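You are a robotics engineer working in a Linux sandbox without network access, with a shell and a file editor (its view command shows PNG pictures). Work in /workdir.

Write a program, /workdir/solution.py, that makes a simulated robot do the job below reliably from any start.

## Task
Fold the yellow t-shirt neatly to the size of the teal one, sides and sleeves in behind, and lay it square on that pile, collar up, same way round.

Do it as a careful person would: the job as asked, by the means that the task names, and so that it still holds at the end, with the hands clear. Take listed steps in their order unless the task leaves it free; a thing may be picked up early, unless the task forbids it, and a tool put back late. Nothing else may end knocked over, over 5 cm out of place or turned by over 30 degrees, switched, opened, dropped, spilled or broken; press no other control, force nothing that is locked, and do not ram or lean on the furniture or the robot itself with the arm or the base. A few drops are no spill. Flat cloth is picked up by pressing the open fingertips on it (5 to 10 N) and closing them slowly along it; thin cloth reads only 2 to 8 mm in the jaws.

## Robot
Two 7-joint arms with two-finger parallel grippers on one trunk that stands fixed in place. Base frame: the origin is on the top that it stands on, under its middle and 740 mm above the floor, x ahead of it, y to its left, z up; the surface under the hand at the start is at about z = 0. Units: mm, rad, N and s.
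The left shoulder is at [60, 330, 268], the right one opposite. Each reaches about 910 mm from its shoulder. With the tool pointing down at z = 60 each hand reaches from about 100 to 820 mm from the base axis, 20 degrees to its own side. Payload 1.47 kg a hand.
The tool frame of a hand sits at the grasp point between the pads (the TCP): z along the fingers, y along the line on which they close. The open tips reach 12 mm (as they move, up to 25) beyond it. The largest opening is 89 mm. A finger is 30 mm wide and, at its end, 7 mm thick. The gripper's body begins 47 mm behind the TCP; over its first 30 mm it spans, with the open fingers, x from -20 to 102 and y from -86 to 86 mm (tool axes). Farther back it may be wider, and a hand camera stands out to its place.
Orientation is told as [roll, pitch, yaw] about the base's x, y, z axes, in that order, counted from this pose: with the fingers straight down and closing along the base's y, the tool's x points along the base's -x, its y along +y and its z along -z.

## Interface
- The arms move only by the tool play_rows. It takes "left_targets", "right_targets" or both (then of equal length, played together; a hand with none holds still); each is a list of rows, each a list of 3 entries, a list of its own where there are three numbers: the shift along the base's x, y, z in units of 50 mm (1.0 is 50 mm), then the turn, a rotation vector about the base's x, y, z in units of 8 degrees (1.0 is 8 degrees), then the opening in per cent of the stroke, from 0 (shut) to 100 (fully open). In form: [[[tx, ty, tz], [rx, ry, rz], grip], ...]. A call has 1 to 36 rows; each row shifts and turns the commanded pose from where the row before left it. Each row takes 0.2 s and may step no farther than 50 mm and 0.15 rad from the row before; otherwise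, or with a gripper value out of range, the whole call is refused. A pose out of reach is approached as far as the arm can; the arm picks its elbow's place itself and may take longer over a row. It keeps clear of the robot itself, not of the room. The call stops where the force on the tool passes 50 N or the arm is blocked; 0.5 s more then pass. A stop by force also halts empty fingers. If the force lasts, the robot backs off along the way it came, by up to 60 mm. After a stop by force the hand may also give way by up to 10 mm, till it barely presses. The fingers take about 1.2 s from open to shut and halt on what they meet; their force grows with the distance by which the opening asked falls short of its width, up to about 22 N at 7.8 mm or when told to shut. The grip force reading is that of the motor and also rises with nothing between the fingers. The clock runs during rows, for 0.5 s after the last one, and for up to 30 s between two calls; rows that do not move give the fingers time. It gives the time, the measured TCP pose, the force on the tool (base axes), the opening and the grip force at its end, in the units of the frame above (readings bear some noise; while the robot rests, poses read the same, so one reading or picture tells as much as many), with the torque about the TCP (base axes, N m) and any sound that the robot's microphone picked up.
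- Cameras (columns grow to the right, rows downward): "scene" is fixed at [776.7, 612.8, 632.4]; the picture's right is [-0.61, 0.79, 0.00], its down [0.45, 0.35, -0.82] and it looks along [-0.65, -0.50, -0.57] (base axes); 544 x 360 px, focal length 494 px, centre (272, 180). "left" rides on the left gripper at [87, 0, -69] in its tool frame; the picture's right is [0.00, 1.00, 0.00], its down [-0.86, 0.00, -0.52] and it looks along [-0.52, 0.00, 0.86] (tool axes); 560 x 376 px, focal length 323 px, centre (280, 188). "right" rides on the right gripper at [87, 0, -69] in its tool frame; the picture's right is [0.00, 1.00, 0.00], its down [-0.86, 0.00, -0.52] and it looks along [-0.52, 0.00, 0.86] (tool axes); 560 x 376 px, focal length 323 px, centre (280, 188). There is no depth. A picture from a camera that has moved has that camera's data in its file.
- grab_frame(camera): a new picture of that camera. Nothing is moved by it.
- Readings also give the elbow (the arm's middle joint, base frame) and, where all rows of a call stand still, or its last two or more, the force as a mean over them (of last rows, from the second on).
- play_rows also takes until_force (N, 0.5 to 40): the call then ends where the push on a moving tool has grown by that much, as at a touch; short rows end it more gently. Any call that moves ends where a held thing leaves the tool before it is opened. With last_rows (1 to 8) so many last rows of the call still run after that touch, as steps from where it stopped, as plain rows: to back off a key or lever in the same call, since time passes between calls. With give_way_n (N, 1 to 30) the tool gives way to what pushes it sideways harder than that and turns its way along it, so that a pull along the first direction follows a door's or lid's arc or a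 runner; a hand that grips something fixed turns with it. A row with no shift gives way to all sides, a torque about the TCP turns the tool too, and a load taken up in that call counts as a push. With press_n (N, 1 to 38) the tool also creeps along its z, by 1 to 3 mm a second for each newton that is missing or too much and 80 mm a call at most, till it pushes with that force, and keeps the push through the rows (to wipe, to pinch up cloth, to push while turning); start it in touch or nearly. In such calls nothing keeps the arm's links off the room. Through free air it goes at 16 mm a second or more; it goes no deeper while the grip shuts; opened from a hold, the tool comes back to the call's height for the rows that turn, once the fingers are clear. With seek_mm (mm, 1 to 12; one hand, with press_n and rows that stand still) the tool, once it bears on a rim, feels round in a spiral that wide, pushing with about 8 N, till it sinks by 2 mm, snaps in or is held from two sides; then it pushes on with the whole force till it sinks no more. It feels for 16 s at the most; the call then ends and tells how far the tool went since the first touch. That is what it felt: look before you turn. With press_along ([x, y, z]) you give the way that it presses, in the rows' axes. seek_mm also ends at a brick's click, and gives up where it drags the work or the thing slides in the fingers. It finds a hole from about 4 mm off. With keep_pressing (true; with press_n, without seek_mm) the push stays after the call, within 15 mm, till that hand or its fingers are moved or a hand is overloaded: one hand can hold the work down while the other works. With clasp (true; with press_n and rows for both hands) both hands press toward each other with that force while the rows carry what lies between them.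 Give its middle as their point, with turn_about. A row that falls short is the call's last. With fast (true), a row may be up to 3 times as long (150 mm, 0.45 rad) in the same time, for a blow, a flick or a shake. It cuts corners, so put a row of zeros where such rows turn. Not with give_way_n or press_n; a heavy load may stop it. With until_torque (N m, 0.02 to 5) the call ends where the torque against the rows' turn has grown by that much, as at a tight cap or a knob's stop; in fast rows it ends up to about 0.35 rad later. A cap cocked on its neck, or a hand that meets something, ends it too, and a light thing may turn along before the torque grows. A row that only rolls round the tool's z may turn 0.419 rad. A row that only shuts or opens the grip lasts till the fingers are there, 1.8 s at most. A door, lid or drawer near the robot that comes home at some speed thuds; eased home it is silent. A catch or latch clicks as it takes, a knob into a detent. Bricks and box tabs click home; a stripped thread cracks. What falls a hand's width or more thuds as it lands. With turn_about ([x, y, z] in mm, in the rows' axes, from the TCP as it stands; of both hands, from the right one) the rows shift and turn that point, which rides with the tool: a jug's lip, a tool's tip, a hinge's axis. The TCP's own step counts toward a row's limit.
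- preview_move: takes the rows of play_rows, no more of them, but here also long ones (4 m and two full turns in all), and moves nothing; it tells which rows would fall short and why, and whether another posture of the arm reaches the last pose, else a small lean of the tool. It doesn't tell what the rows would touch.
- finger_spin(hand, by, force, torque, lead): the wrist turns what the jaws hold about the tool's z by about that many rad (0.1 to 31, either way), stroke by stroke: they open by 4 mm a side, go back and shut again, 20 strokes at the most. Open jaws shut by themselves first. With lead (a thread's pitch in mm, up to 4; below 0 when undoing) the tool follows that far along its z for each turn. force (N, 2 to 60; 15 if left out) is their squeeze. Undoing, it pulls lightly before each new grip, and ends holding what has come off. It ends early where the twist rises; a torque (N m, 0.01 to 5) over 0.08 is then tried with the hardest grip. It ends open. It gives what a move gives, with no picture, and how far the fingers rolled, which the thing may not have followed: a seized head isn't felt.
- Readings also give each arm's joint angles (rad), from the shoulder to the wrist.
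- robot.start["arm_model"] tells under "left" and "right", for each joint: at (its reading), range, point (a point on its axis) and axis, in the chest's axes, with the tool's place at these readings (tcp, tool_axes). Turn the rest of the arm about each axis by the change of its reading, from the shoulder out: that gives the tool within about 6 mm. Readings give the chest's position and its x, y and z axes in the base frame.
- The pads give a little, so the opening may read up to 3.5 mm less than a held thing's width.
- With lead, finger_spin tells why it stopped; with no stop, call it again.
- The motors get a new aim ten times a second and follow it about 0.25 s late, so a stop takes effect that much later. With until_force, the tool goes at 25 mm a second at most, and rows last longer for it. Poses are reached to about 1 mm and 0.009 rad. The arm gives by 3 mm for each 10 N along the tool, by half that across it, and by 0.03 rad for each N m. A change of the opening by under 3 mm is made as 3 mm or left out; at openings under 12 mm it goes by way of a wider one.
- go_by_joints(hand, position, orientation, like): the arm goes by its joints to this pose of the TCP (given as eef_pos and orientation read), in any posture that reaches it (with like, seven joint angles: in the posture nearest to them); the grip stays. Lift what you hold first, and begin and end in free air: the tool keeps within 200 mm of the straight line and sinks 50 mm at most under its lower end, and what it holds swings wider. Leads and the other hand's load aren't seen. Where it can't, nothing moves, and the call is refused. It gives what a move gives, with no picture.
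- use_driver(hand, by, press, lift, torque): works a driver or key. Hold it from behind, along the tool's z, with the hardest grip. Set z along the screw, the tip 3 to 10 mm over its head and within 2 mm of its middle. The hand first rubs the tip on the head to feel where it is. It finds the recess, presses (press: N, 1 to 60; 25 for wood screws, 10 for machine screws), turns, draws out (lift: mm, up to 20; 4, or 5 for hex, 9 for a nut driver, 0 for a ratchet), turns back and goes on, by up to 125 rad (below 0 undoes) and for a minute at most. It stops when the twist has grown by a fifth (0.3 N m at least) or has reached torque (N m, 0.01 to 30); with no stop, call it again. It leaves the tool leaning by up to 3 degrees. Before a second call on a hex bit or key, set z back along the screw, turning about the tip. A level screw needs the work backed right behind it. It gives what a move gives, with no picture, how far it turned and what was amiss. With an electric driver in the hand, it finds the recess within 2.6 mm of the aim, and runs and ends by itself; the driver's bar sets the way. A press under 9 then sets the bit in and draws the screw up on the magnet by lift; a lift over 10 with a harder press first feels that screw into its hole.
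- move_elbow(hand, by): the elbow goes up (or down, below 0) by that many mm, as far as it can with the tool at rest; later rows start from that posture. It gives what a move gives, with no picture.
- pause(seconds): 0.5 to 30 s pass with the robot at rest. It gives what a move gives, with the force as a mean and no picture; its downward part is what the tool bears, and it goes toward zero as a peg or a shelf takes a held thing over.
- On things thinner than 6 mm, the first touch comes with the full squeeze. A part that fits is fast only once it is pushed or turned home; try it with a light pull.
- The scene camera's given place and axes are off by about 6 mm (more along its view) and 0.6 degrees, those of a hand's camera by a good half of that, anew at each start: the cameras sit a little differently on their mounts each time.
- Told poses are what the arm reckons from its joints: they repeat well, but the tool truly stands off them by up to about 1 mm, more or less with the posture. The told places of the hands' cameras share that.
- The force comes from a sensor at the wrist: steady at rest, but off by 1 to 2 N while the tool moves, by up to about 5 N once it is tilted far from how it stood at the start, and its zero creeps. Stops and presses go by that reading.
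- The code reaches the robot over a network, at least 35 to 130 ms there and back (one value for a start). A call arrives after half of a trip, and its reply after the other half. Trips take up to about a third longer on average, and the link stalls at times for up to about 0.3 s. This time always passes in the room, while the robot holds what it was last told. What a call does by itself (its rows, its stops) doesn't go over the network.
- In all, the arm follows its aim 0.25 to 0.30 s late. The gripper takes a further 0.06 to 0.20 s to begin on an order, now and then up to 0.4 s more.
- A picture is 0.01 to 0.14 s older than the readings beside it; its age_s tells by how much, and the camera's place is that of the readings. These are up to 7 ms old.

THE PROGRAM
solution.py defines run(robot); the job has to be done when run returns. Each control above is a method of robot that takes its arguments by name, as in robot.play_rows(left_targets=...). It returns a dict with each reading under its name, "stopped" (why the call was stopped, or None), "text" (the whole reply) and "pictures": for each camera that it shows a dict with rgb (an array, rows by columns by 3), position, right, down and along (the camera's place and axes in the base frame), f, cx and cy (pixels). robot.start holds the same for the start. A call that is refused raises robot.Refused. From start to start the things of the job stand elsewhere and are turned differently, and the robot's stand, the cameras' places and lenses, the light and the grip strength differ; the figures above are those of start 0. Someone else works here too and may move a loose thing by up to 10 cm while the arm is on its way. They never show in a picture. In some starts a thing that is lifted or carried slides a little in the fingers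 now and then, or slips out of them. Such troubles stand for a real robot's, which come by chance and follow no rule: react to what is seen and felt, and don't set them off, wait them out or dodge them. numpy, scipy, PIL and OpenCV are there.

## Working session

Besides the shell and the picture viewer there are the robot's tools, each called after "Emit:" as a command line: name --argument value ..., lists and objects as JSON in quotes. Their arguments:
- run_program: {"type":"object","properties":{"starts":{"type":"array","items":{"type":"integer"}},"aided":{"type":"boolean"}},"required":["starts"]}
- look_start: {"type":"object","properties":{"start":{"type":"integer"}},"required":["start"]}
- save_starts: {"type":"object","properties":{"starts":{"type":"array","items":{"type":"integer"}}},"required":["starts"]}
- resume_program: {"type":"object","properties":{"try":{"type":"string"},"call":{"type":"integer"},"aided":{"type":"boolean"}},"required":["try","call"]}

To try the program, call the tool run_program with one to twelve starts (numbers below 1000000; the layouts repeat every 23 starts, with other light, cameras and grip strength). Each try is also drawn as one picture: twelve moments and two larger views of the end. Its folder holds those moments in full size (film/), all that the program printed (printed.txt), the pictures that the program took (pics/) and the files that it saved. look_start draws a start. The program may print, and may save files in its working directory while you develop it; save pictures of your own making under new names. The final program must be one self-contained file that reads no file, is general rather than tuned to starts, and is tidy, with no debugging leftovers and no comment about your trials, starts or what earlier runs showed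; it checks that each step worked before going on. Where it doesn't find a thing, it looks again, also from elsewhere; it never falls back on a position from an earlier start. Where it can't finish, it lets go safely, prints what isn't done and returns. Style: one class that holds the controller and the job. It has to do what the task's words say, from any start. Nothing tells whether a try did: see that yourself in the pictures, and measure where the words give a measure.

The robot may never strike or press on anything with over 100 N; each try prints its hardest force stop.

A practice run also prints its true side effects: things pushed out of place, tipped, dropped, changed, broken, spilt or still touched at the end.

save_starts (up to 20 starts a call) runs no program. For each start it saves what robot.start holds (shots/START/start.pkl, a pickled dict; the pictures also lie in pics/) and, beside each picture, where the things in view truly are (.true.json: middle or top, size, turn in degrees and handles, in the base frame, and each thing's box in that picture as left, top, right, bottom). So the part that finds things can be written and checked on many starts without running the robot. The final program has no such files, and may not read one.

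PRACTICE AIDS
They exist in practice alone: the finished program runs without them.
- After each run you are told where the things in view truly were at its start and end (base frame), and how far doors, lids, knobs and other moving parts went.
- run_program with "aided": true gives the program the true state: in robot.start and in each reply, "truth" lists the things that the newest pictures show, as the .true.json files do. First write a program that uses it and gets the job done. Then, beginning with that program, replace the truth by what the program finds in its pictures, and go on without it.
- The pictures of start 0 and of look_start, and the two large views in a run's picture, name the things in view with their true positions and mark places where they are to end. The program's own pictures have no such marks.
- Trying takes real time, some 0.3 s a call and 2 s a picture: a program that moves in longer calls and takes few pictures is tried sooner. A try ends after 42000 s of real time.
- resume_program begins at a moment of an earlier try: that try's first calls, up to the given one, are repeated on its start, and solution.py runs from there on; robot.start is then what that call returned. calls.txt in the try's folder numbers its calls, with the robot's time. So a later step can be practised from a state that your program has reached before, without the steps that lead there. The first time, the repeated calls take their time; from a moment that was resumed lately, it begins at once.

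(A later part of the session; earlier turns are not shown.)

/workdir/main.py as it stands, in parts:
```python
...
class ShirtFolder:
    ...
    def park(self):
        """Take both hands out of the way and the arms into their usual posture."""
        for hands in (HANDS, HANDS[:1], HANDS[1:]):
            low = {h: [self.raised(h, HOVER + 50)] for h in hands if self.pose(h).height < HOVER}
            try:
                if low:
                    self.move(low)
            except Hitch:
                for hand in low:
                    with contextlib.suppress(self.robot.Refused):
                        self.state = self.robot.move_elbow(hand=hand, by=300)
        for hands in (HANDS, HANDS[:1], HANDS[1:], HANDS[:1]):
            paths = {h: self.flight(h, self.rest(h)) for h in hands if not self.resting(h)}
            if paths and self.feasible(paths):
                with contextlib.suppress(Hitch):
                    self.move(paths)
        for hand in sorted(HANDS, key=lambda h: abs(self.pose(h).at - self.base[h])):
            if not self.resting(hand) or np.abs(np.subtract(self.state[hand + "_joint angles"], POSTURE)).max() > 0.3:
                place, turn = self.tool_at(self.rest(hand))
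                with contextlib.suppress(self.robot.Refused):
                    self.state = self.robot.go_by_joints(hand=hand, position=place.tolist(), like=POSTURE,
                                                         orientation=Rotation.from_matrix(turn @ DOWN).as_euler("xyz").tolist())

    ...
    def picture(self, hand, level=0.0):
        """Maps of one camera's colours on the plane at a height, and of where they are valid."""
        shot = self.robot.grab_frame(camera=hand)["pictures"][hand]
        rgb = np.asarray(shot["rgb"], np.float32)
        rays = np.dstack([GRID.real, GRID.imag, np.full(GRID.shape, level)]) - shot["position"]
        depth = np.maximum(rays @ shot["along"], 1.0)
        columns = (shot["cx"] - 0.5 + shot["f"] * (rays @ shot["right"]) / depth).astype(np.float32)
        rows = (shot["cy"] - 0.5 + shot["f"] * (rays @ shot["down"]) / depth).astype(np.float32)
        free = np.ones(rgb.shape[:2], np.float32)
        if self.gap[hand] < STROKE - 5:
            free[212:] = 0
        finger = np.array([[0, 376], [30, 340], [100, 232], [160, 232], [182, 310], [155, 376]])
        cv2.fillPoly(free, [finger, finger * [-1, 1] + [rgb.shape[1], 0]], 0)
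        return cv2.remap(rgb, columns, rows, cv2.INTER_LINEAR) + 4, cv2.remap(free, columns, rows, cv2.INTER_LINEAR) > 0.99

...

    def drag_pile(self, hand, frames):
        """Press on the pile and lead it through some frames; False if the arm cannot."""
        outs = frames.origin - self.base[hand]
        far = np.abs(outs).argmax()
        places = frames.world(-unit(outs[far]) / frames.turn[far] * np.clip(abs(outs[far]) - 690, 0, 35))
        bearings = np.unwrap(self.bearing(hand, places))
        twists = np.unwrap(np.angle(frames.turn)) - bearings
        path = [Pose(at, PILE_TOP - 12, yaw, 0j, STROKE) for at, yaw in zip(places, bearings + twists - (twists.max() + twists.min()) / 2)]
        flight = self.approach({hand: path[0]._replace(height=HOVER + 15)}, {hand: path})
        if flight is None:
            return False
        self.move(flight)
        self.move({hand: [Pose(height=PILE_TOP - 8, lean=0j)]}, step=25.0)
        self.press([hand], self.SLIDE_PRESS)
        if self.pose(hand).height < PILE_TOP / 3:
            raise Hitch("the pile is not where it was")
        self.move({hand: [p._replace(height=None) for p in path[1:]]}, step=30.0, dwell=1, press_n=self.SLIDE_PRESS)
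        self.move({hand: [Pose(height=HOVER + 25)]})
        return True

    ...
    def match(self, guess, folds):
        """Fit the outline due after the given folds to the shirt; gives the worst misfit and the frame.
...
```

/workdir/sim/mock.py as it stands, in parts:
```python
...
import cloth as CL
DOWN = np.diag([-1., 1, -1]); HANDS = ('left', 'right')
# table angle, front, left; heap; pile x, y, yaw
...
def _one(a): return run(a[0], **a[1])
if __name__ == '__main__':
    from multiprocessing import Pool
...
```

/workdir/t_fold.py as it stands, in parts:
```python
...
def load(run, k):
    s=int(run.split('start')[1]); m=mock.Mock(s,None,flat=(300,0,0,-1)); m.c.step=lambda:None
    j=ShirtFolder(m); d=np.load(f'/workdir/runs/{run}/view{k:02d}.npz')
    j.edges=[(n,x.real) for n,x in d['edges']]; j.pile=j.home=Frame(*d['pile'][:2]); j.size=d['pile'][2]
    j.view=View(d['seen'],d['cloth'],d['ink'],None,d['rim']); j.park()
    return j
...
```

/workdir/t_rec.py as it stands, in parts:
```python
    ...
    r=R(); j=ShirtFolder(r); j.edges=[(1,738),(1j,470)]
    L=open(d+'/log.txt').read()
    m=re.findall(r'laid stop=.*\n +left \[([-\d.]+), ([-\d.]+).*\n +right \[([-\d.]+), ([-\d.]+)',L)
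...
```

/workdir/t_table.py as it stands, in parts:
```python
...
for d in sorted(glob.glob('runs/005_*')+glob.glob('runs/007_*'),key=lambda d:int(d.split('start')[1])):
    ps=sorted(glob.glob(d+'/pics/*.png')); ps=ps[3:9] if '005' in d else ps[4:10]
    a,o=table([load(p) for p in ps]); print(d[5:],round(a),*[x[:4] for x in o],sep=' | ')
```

View /tmp/s.png

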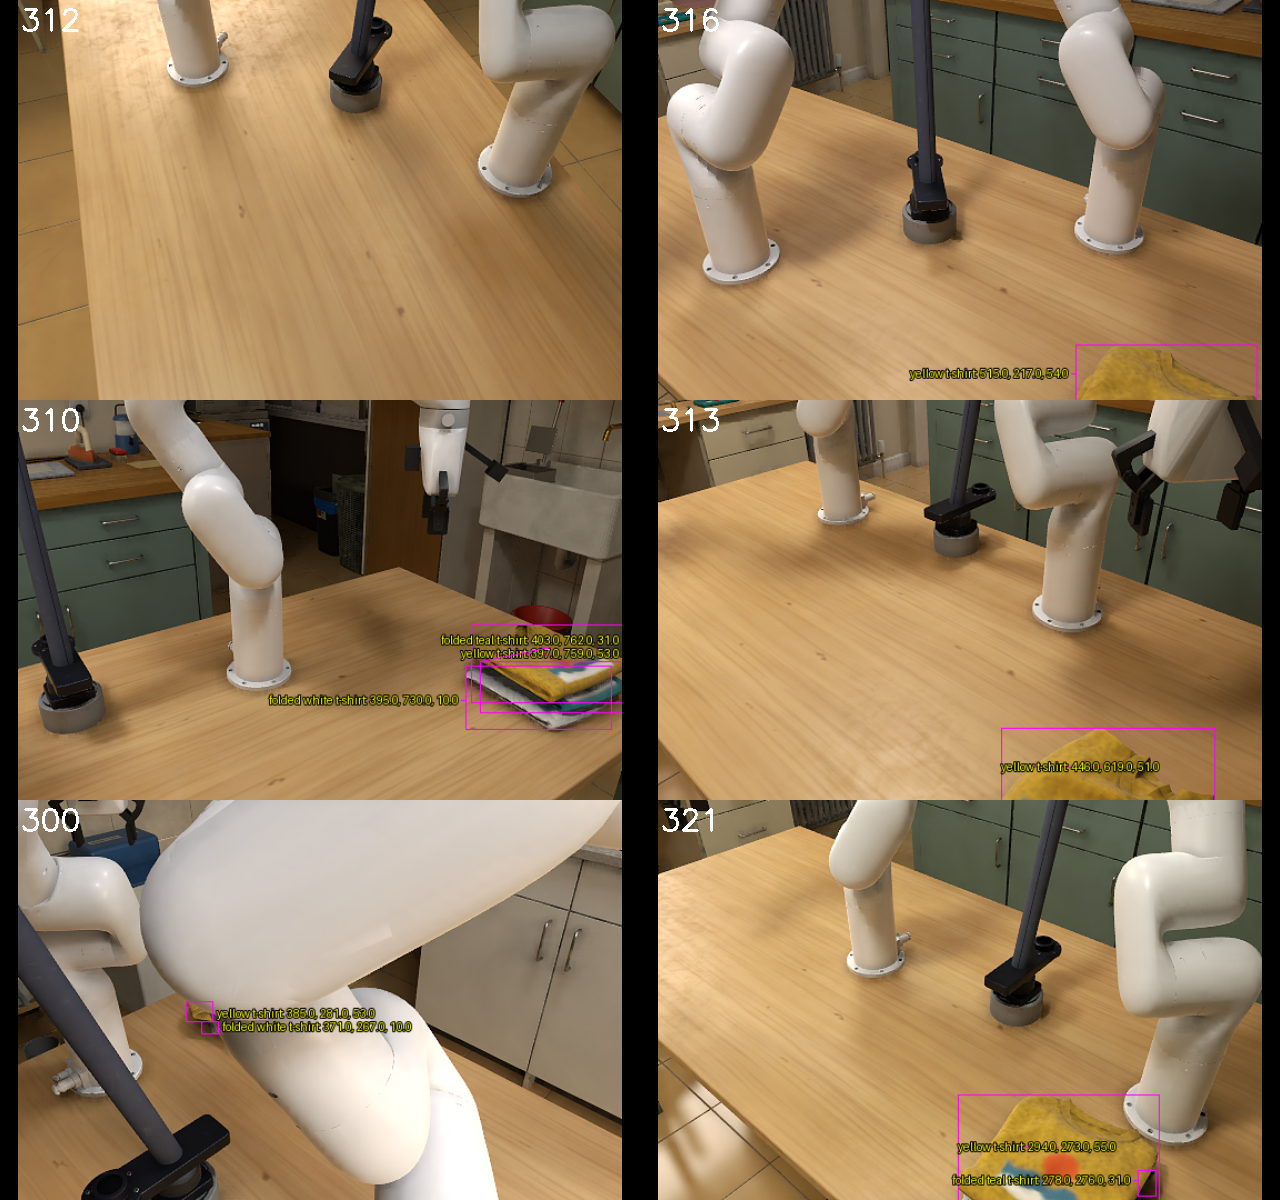

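```bash
cd /workdir; ls runs/015_start312/pics | tail -12; head -12 runs/015_start312/calls.txt; cat > /tmp/piles.py <<'E'
import sys,re,glob,json,cv2,numpy as np
def ortho(f,o,t,level,W=150,H=170,k=1.0):
    c=json.load(open(f[:-4]+'.json')); im=cv2.imread(f)
    u,v=np.meshgrid(np.arange(-W,W,k),np.arange(-H,H,k)); w=o+t*(u+1j*v)
    r=np.dstack([w.real,w.imag,np.full(w.shape,level)])-c['position']; d=r@c['along']
    return cv2.remap(im,(c['cx']-.5+c['f']*(r@c['right'])/d).astype('f4'),(c['cy']-.5+c['f']*(r@c['down'])/d).astype('f4'),cv2.INTER_CUBIC),c
def series(d):
    L=open(d+'/log.txt').read().split('\n'); calls=[l for l in open(d+'/calls.txt') if re.match(r'\s*\d+',l)]
    P=sorted(glob.glob(d+'/pics/*.png')); out=[]; last=None; n=0; moved=True
    grabs=[int(l.split()[0].rstrip(':.')) for l in calls if 'grab_frame' in l]
    for l in L:
        m=re.match(r'  #(\d+) .*top_shirt',l)
        if m and 'preview' not in l: n=int(m[1])
        if 'drag_pile' in l or 'push True' in l: moved='drag' if 'drag' in l else 'push' if "'left', 'right'" not in l else 'spin'
        m=re.match(r'  pile \((\S+)\) yaw (\S+)',l)
        if m and moved: out.append((n+1,complex(m[1]),-np.exp(1j*np.radians(float(m[2]))),moved)); moved=False
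    return out,grabs,P
if __name__=='__main__':
    rows=[]
    for s in sys.argv[2:]:
        d=f'/workdir/runs/{sys.argv[1]}_start{s}'; out,grabs,P=series(d); P=P[-len(grabs):]; ims=[]
        for n,o,t,what in out:
            if n not in grabs: continue
            im,c=ortho(P[grabs.index(n)],o,t,15,k=1.5); cv2.putText(im,f'{s} {what} #{n}',(3,14),0,.45,(255,255,255),1); ims.append(im)
        rows+=ims
    rows+=[rows[0]*0]*(-len(rows)%8)
    cv2.imwrite('/tmp/s.png',np.vstack([np.hstack(rows[i:i+8]) for i in range(0,len(rows),8)]))
E
python3 /tmp/piles.py 015 312 316 310 313 299 301 306
```

```text
329_scene.json
329_scene.png
332_left.json
332_left.png
338_scene.json
338_scene.png
341_left.json
341_left.png
347_scene.json
347_scene.png
350_left.json
350_left.png
1 0.1 s preview_move
2 6.3 s play_rows
3 6.5 s grab_frame
4 6.6 s grab_frame
5 6.8 s preview_move
6 10.8 s play_rows
7 10.9 s grab_frame
8 11.0 s grab_frame
9 11.2 s preview_move
10 15.8 s play_rows
11 15.9 s grab_frame
12 16.1 s grab_frame
```

View /tmp/s.png

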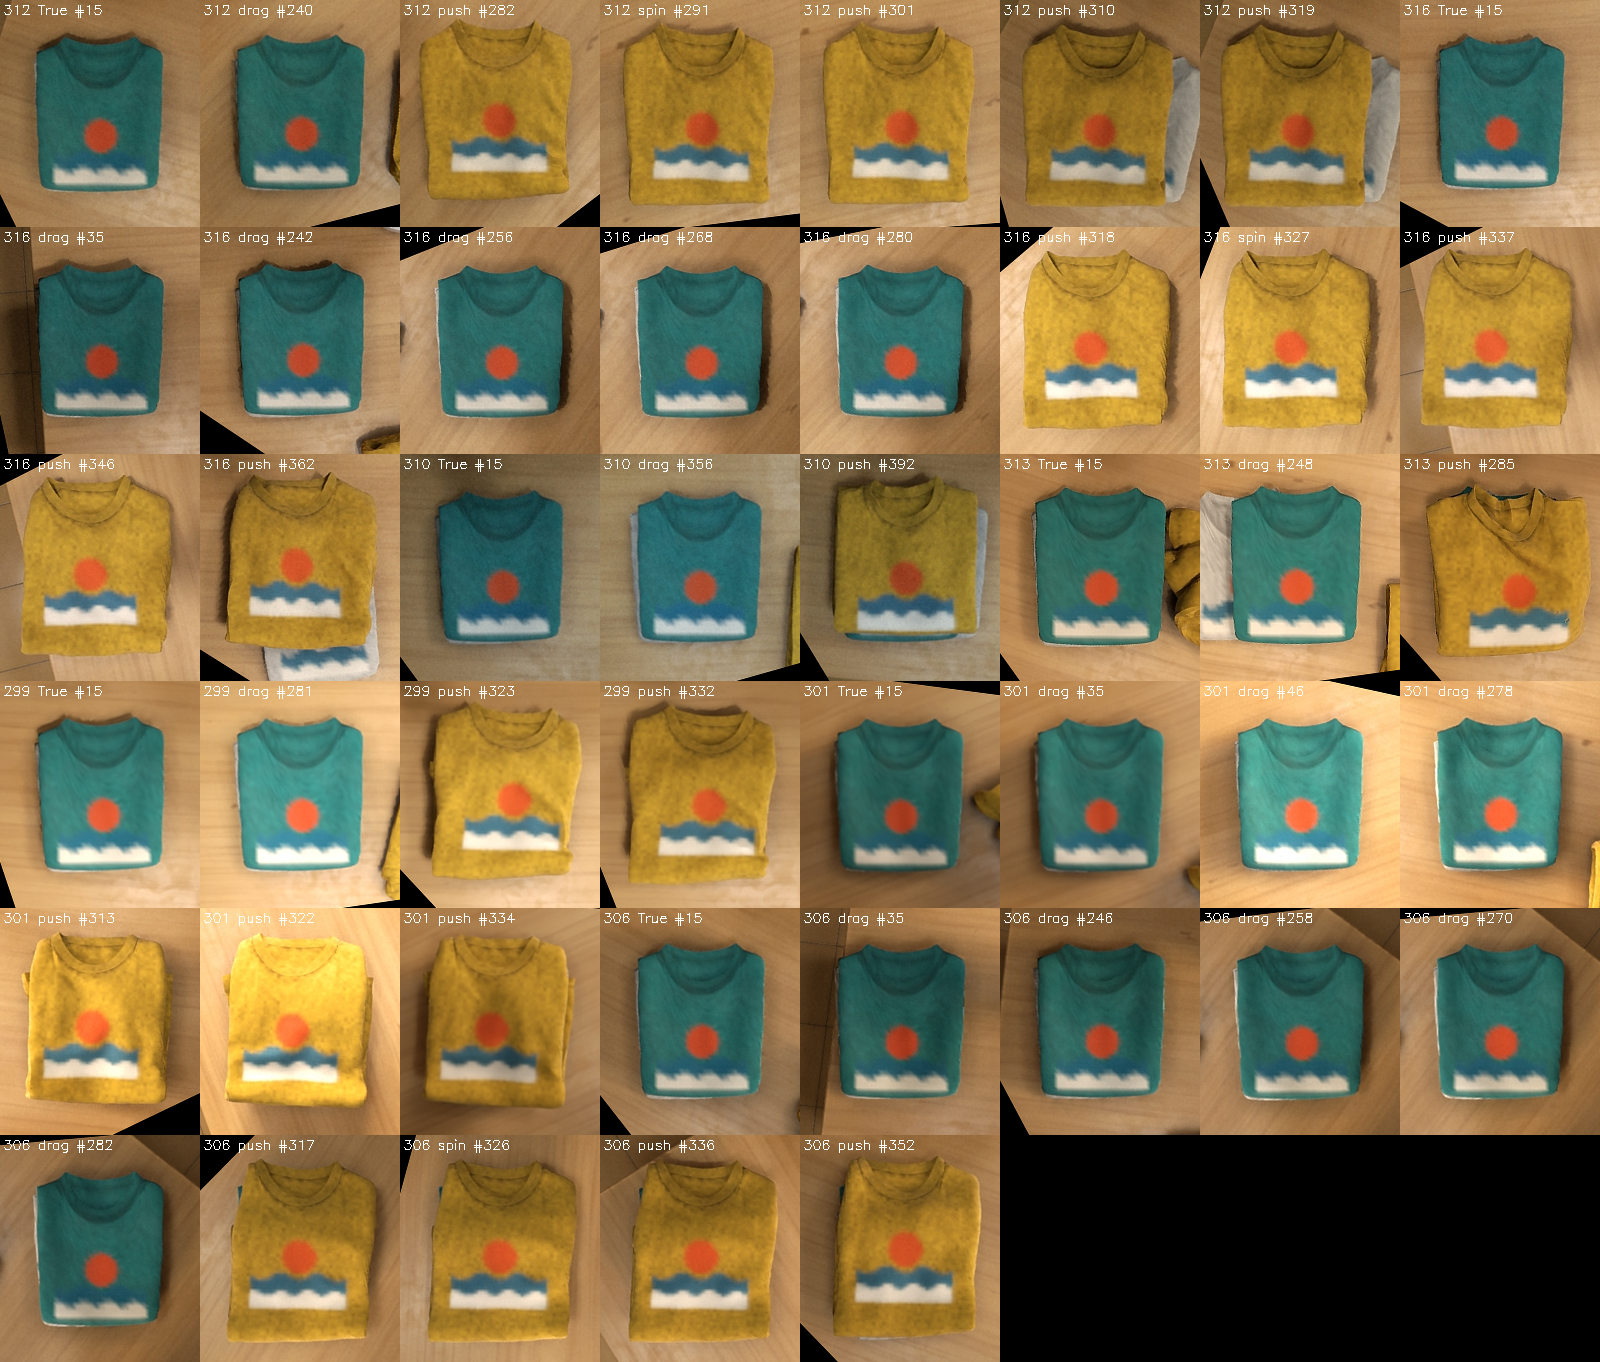

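```bash
cd /workdir; for s in 312 316 310 299 306 301 303 308 300 321 313; do echo "== $s"; grep -h "push_pile n=\|push True" runs/015_start$s/log.txt | grep -v preview | cut -c1-170 | sed 's/<genexpr>\/slide\/push_pile\///; s/R\[259, -56[78], 324\] F[^w]*w[0-9./]*//' ; done 2>&1 | awk '/==/{print} /push True/{print p2; print p1; print} {p2=p1; p1=$0}'
```

```text
== 312
  #271 [7136|467.1] slide/push_pile/push_pile n=11 L[495, 359, 132] F[0, 0, 0] w88.3/0 
  #272 [7208|472.3] slide/push_pile/push_pile n=19 L[450, 228, 131] F[1, 0, 0] w88.3/0
  push True ['left'] [465.+226.j 420.+100.j] [89. 90.]
  #286 [7264|490.9] slide/push_pile/push_pile n=17 L[445, 228, 133] F[0, 0, 0] w88.3/0 R[434, -44, 134] F[0, 0, 0] w88.8/0
  #287 [7338|495.3] slide/push_pile/push_pile n=19 L[510, 203, 131] F[0, 0, 0] w88.3/0 R[367, -17, 134] F[0, 0, 0] w88.8/0
  push True ['left', 'right'] [440.+94.j 440.+94.j] [96. 65.]
  #296 [7392|510.7] slide/push_pile/push_pile n=14 L[524, 201, 132] F[0, 0, 0] w88.3/0 
  #297 [7433|514.5] slide/push_pile/push_pile n=15 L[526, 158, 132] F[0, 0, 0] w88.3/0
  push True ['left'] [444.+91.j 440.+60.j] [65. 60.]
  #305 [7484|530.6] slide/push_pile/push_pile n=28 L[339, -41, 132] F[0, 0, 0] w88.3/0 
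  #306 [7681|538.3] slide/push_pile/push_pile n=35 L[648, 303, 133] F[0, 0, 0] w88.3/0
  push True ['left'] [434. +57.j 776.+332.j] [59. 27.]
  #314 [7727|556.0] slide/push_pile/push_pile n=34 L[646, 260, 131] F[0, 0, 0] w88.3/0 
  #315 [7760|559.5] slide/push_pile/push_pile n=14 L[666, 258, 132] F[0, 0, 0] w88.3/0
  push True ['left'] [764.+329.j 776.+331.j] [16. 19.]
== 316
  #313 [6749|513.2] slide/push_pile/push_pile n=10 L[316, 413, 132] F[1, -1, 0] w88.9/0 R[260, -567, 324] F[0, 0, 0] w88.4/0
  #314 [6853|519.5] slide/push_pile/push_pile n=24 L[379, 187, 132] F[0, -1, 0] w88.9/0
  push True ['left'] [341.+281.j 400. +60.j] [-89. -90.]
  #322 [6904|533.4] slide/push_pile/push_pile n=16 L[371, 191, 134] F[1, 0, 0] w88.9/0 R[413, -77, 132] F[0, 0, 0] w88.4/0
  #323 [6987|537.7] slide/push_pile/push_pile n=18 L[313, 162, 134] F[0, 0, 0] w88.9/0 R[468, -49, 133] F[0, 0, 0] w88.4/0
  push True ['left', 'right'] [392.+55.j 392.+55.j] [-88. -62.]
  #332 [7055|556.0] slide/push_pile/push_pile n=28 L[259, 568, 324] F[0, 0, 0] w88.9/0 R[297, 152, 132] F[0, 0, 0] w88.4/0
  #333 [7179|561.9] slide/push_pile/push_pile n=26 R[327, -53, 133] F[0, 0, 0] w88.4/0
  push True ['right'] [389.+53.j 455.-86.j] [-61. -29.]
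  #341 [7224|577.4] slide/push_pile/push_pile n=17 L[525, 63, 132] F[1, -1, 0] w88.9/0 R[259, -568, 325] F[0, 0, 0] w88.4/0
  #342 [7259|581.9] slide/push_pile/push_pile n=15 L[496, 43, 133] F[1, -1, 0] w88.9/0
  push True ['left'] [456.-75.j 439.-91.j] [-32. -28.]
  #351 [7517|607.3] slide/push_pile/push_pile n=36 L[614, 143, 109] F[0, 0, 0] w88.9/0
  #352 [7519|608.3] slide/push_pile/push_pile n=1 L[614, 142, 131] F[1, 0, 0] w88.9/0
  push True ['left'] [433. -98.j 496.+231.j] [-31.  48.]
== 310
  #387 [9742|704.3] slide/push_pile/push_pile n=22 L[372, 120, 133] F[-1, 1, 0] w88.8/0 R[260, -567, 324] F[-1, 0, 0] w88.3/0
  #388 [9895|711.1] slide/push_pile/push_pile n=31 L[386, 642, 134] F[-1, 0, 0] w88.8/0
  push True ['left'] [375.+255.j 396.+773.j] [90. 87.]
== 299
  #312 [7299|529.7] slide/push_pile/push_pile n=25 L[423, 158, 132] F[0, 0, 0] w88.9/0 
  #313 [7418|535.9] slide/push_pile/push_pile n=28 L[334, 485, 132] F[0, 0, 0] w88.9/0
  push True ['left'] [397.+291.j 311.+612.j] [90. 90.]
  #327 [7466|549.5] slide/push_pile/push_pile n=13 L[480, 604, 131] F[0, 0, 0] w88.9/0 
  #328 [7540|553.9] slide/push_pile/push_pile n=19 L[330, 618, 133] F[0, 1, 0] w88.9/0
  push True ['left'] [326.+617.j 184.+641.j] [90. 86.]
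== 306
  #312 [6662|486.4] slide/push_pile/push_pile n=13 L[334, 470, 132] F[0, 1, 1] w88.8/0 
  #313 [6766|491.6] slide/push_pile/push_pile n=23 L[386, 223, 132] F[0, 1, 0] w88.8/0
  push True ['left'] [362.+340.j 420.+100.j] [-83. -80.]
  #321 [6807|506.0] slide/push_pile/push_pile n=18 L[372, 225, 133] F[0, 1, 0] w88.8/0 R[469, -29, 132] F[0, 0, 0] w88.8/0
  #322 [6903|510.4] slide/push_pile/push_pile n=19 L[320, 182, 134] F[0, 1, 0] w88.8/0 R[518, 13, 132] F[0, 0, 0] w88.8/0
  push True ['left', 'right'] [421.+96.j 421.+96.j] [-77. -49.]
  #331 [6960|529.4] slide/push_pile/push_pile n=31 L[315, -17, 132] F[-1, 1, 0] w88.8/0 
  #332 [7106|535.2] slide/push_pile/push_pile n=26 L[515, 44, 132] F[0, 1, 0] w88.8/0
  push True ['left'] [422. +94.j 543.+189.j] [-48. -16.]
  #341 [7146|547.0] slide/push_pile/push_pile n=16 L[670, 194, 133] F[0, 0, 1] w88.8/0 R[258, -567, 324] F[0, 0, 0] w88.8/0
  #342 [7239|551.8] slide/push_pile/push_pile n=21 L[506, 302, 134] F[0, 1, 1] w88.8/0
  push True ['left'] [529.+193.j 392.+230.j] [-13.  18.]
== 301
  #308 [7259|523.5] slide/push_pile/push_pile n=10 L[470, 341, 132] F[0, 0, 0] w88.8/0 
  #309 [7336|528.6] slide/push_pile/push_pile n=18 L[435, 225, 132] F[0, 0, 0] w88.8/0
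  push True ['left'] [446.+208.j 420.+100.j] [77. 80.]
  #317 [7383|543.5] slide/push_pile/push_pile n=22 L[404, -44, 134] F[0, 0, 0] w88.8/0 
  #318 [7572|551.3] slide/push_pile/push_pile n=35 L[406, 463, 133] F[0, 0, 0] w88.8/0
  push True ['left'] [425. +90.j 517.+534.j] [83. 34.]
  #329 [7923|577.2] slide/push_pile/push_pile n=19 L[424, -154, 22] F[2, 1, 4] w90.0/1 STOP stopped in row 14 (left hand): the held thing left the tool; the commanded pos
  #330 [7942|579.0] push_pile n=6 L[450, -143, 132] F[0, 0, 0] w88.8/0
  push True ['left'] [531.+501.j 308.-186.j] [ 20. -68.]
== 303
  #291 [6465|476.2] slide/push_pile/push_pile n=11 L[260, 568, 324] F[0, 0, 0] w88.7/0 R[488, -356, 132] F[0, 0, 0] w88.7/0
  #292 [6577|481.6] slide/push_pile/push_pile n=20 R[450, -227, 132] F[0, 0, 0] w88.7/0
  push True ['right'] [459.-222.j 420.-100.j] [90. 90.]
  #300 [6618|495.0] slide/push_pile/push_pile n=17 L[448, 29, 132] F[0, 0, 0] w88.7/0 R[408, -241, 133] F[0, 0, 0] w88.7/0
  #301 [6722|500.0] slide/push_pile/push_pile n=22 L[517, -10, 133] F[0, 0, 0] w88.7/0 R[337, -199, 134] F[0, 0, 0] w88.7/0
  push True ['left', 'right'] [428.-103.j 428.-103.j] [89. 54.]
  #310 [6772|518.4] slide/push_pile/push_pile n=28 L[346, -215, 132] F[0, 0, 0] w88.7/0 R[260, -568, 324] F[0, 0, 0] w88.7/0
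  #311 [6856|522.6] slide/push_pile/push_pile n=18 L[372, -152, 132] F[0, 0, -1] w88.7/0
  push True ['left'] [431.-113.j 460. -60.j] [54. 50.]
  #319 [6914|540.0] slide/push_pile/push_pile n=31 L[259, 567, 324] F[0, 0, 0] w88.7/0 R[364, 47, 132] F[0, 0, 0] w88.7/0
  #320 [7037|545.9] slide/push_pile/push_pile n=26 R[560, -23, 132] F[0, 0, -1] w88.7/0
  push True ['right'] [465. -69.j 582.-169.j] [46. 14.]
  #328 [7087|559.4] slide/push_pile/push_pile n=19 L[529, -36, 133] F[0, 0, 0] w88.7/0 R[260, -568, 325] F[0, 0, 0] w88.7/0
  #329 [7123|563.8] slide/push_pile/push_pile n=15 L[539, -53, 131] F[0, 0, 0] w88.7/0
  push True ['left'] [586.-180.j 594.-191.j] [17. 17.]
  #337 [7172|582.1] slide/push_pile/push_pile n=34 L[456, -220, 131] F[0, 0, 0] w88.7/0 R[260, -567, 324] F[0, 0, 0] w88.7/0
  #338 [7209|585.5] slide/push_pile/push_pile n=14 L[475, -218, 132] F[0, 0, 0] w88.7/0
  push True ['left'] [590.-205.j 603.-205.j] [14. 14.]
  #346 [7271|606.1] slide/push_pile/push_pile n=34 L[474, -215, 133] F[0, -1, 0] w88.7/0 R[260, -566, 324] F[0, 0, 0] w88.7/0
  #347 [7316|610.5] slide/push_pile/push_pile n=15 L[491, -214, 130] F[0, 0, 0] w88.7/0
  push True ['left'] [608.-209.j 620.-209.j] [10. 10.]
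  #355 [7373|631.0] slide/push_pile/push_pile n=34 L[492, -201, 132] F[0, -2, 0] w88.7/0 R[260, -568, 324] F[0, 0, 0] w88.7/0
  #356 [7416|634.2] slide/push_pile/push_pile n=13 L[509, -204, 132] F[0, -1, 0] w88.7/0
  push True ['left'] [627.-213.j 639.-214.j] [6. 6.]
  #365 [7480|656.5] slide/push_pile/push_pile n=34 L[506, -196, 134] F[0, -1, 0] w88.7/0 R[260, -567, 323] F[0, 0, 0] w88.7/0
  #366 [7532|660.9] slide/push_pile/push_pile n=15 L[523, -191, 131] F[0, -1, 0] w88.7/0
  push True ['left'] [640.-217.j 652.-215.j] [3. 2.]
  #374 [7598|682.1] slide/push_pile/push_pile n=34 L[260, 567, 324] F[0, -1, 0] w88.7/0 R[516, -236, 132] F[0, 0, 0] w88.7/0
  #375 [7639|685.1] slide/push_pile/push_pile n=12 R[534, -234, 134] F[0, 0, 0] w88.7/0
  push True ['right'] [654.-220.j 666.-219.j] [-1. -1.]
  #384 [7687|700.9] slide/push_pile/push_pile n=13 L[259, 568, 324] F[0, -1, 0] w88.7/0 R[529, -252, 133] F[0, 0, 0] w88.7/0
  #385 [7738|705.3] slide/push_pile/push_pile n=15 R[612, -235, 133] F[0, 0, 0] w88.7/0
  push True ['right'] [667.-222.j 740.-200.j] [-3.  1.]
== 308
  #289 [7113|493.7] slide/push_pile/push_pile n=10 L[453, 374, 132] F[1, 1, 0] w88.7/0 R[260, -568, 324] F[1, 0, 1] w88.7/0
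  #290 [7179|498.1] slide/push_pile/push_pile n=19 L[431, 226, 133] F[1, 1, 1] w88.7/0
  push True ['left'] [439.+242.j 420.+100.j] [90. 90.]
  #301 [7230|514.9] slide/push_pile/push_pile n=17 L[437, 223, 132] F[1, 0, 0] w88.7/0 R[425, -47, 134] F[0, -1, 1] w88.7/0
  #302 [7313|520.1] slide/push_pile/push_pile n=19 L[487, 205, 132] F[1, 1, 1] w88.7/0 R[374, -27, 134] F[0, -1, 0] w88.7/0
  push True ['left', 'right'] [431.+90.j 431.+90.j] [94. 71.]
  #311 [7360|537.7] slide/push_pile/push_pile n=25 L[363, -28, 132] F[0, -1, -1] w88.7/0 
  #312 [7461|542.9] slide/push_pile/push_pile n=23 L[371, 160, 133] F[0, -1, -1] w88.7/0
  push True ['left'] [436. +87.j 479.+232.j] [71. 47.]
  #323 [7505|557.5] slide/push_pile/push_pile n=13 L[382, 336, 134] F[0, 0, 0] w88.7/0 R[260, -567, 324] F[0, -1, 1] w88.7/0
  #324 [7553|560.5] slide/push_pile/push_pile n=12 L[385, 310, 133] F[0, 0, 0] w88.7/0
  push True ['left'] [490.+224.j 496.+208.j] [39. 43.]
  #332 [7597|574.0] slide/push_pile/push_pile n=19 L[613, 104, 132] F[0, -1, 0] w88.7/0 R[260, -568, 324] F[1, 0, 1] w88.7/0
  #333 [7647|577.7] slide/push_pile/push_pile n=15 L[592, 144, 132] F[0, 0, 0] w88.7/0
  push True ['left'] [501.+207.j 478.+235.j] [43. 47.]
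== 300
  #471 [10120|815.3] slide/push_pile/push_pile n=10 L[260, 568, 324] F[0, -1, 0] w88.7/0 R[439, -359, 132] F[0, 0, 0] w88.7/0
  #472 [10253|823.3] slide/push_pile/push_pile n=33 R[399, 151, 131] F[0, 0, 0] w88.7/0
  push True ['right'] [430.-223.j 373.+277.j] [90. 97.]
== 321
  #529 [11471|872.6] slide/push_pile/push_pile n=10 L[260, 567, 324] F[0, 0, 0] w88.8/0 R[388, -376, 133] F[0, 0, 0] w88.8/0
  #530 [11510|879.7] slide/push_pile/push_pile n=32 R[299, 137, 134] F[-1, 0, 0] w88.8/0
  push True ['right'] [372.-240.j 283.+268.j] [90. 90.]
  #539 [11557|894.2] slide/push_pile/push_pile n=13 L[456, 287, 132] F[0, -2, -1] w88.8/0 
  #540 [11588|897.6] slide/push_pile/push_pile n=14 L[430, 275, 132] F[-1, -1, -1] w88.8/0
  push True ['left'] [303.+279.j 284.+272.j] [92. 90.]
== 313
  #280 [6546|471.3] slide/push_pile/push_pile n=22 L[380, 81, 133] F[0, 0, 0] w88.7/0 
  #281 [6801|477.9] slide/push_pile/push_pile n=29 L[414, 502, 134] F[-1, 0, 0] w88.7/0
  push True ['left'] [400.+220.j 452.+633.j] [80. 72.]
```

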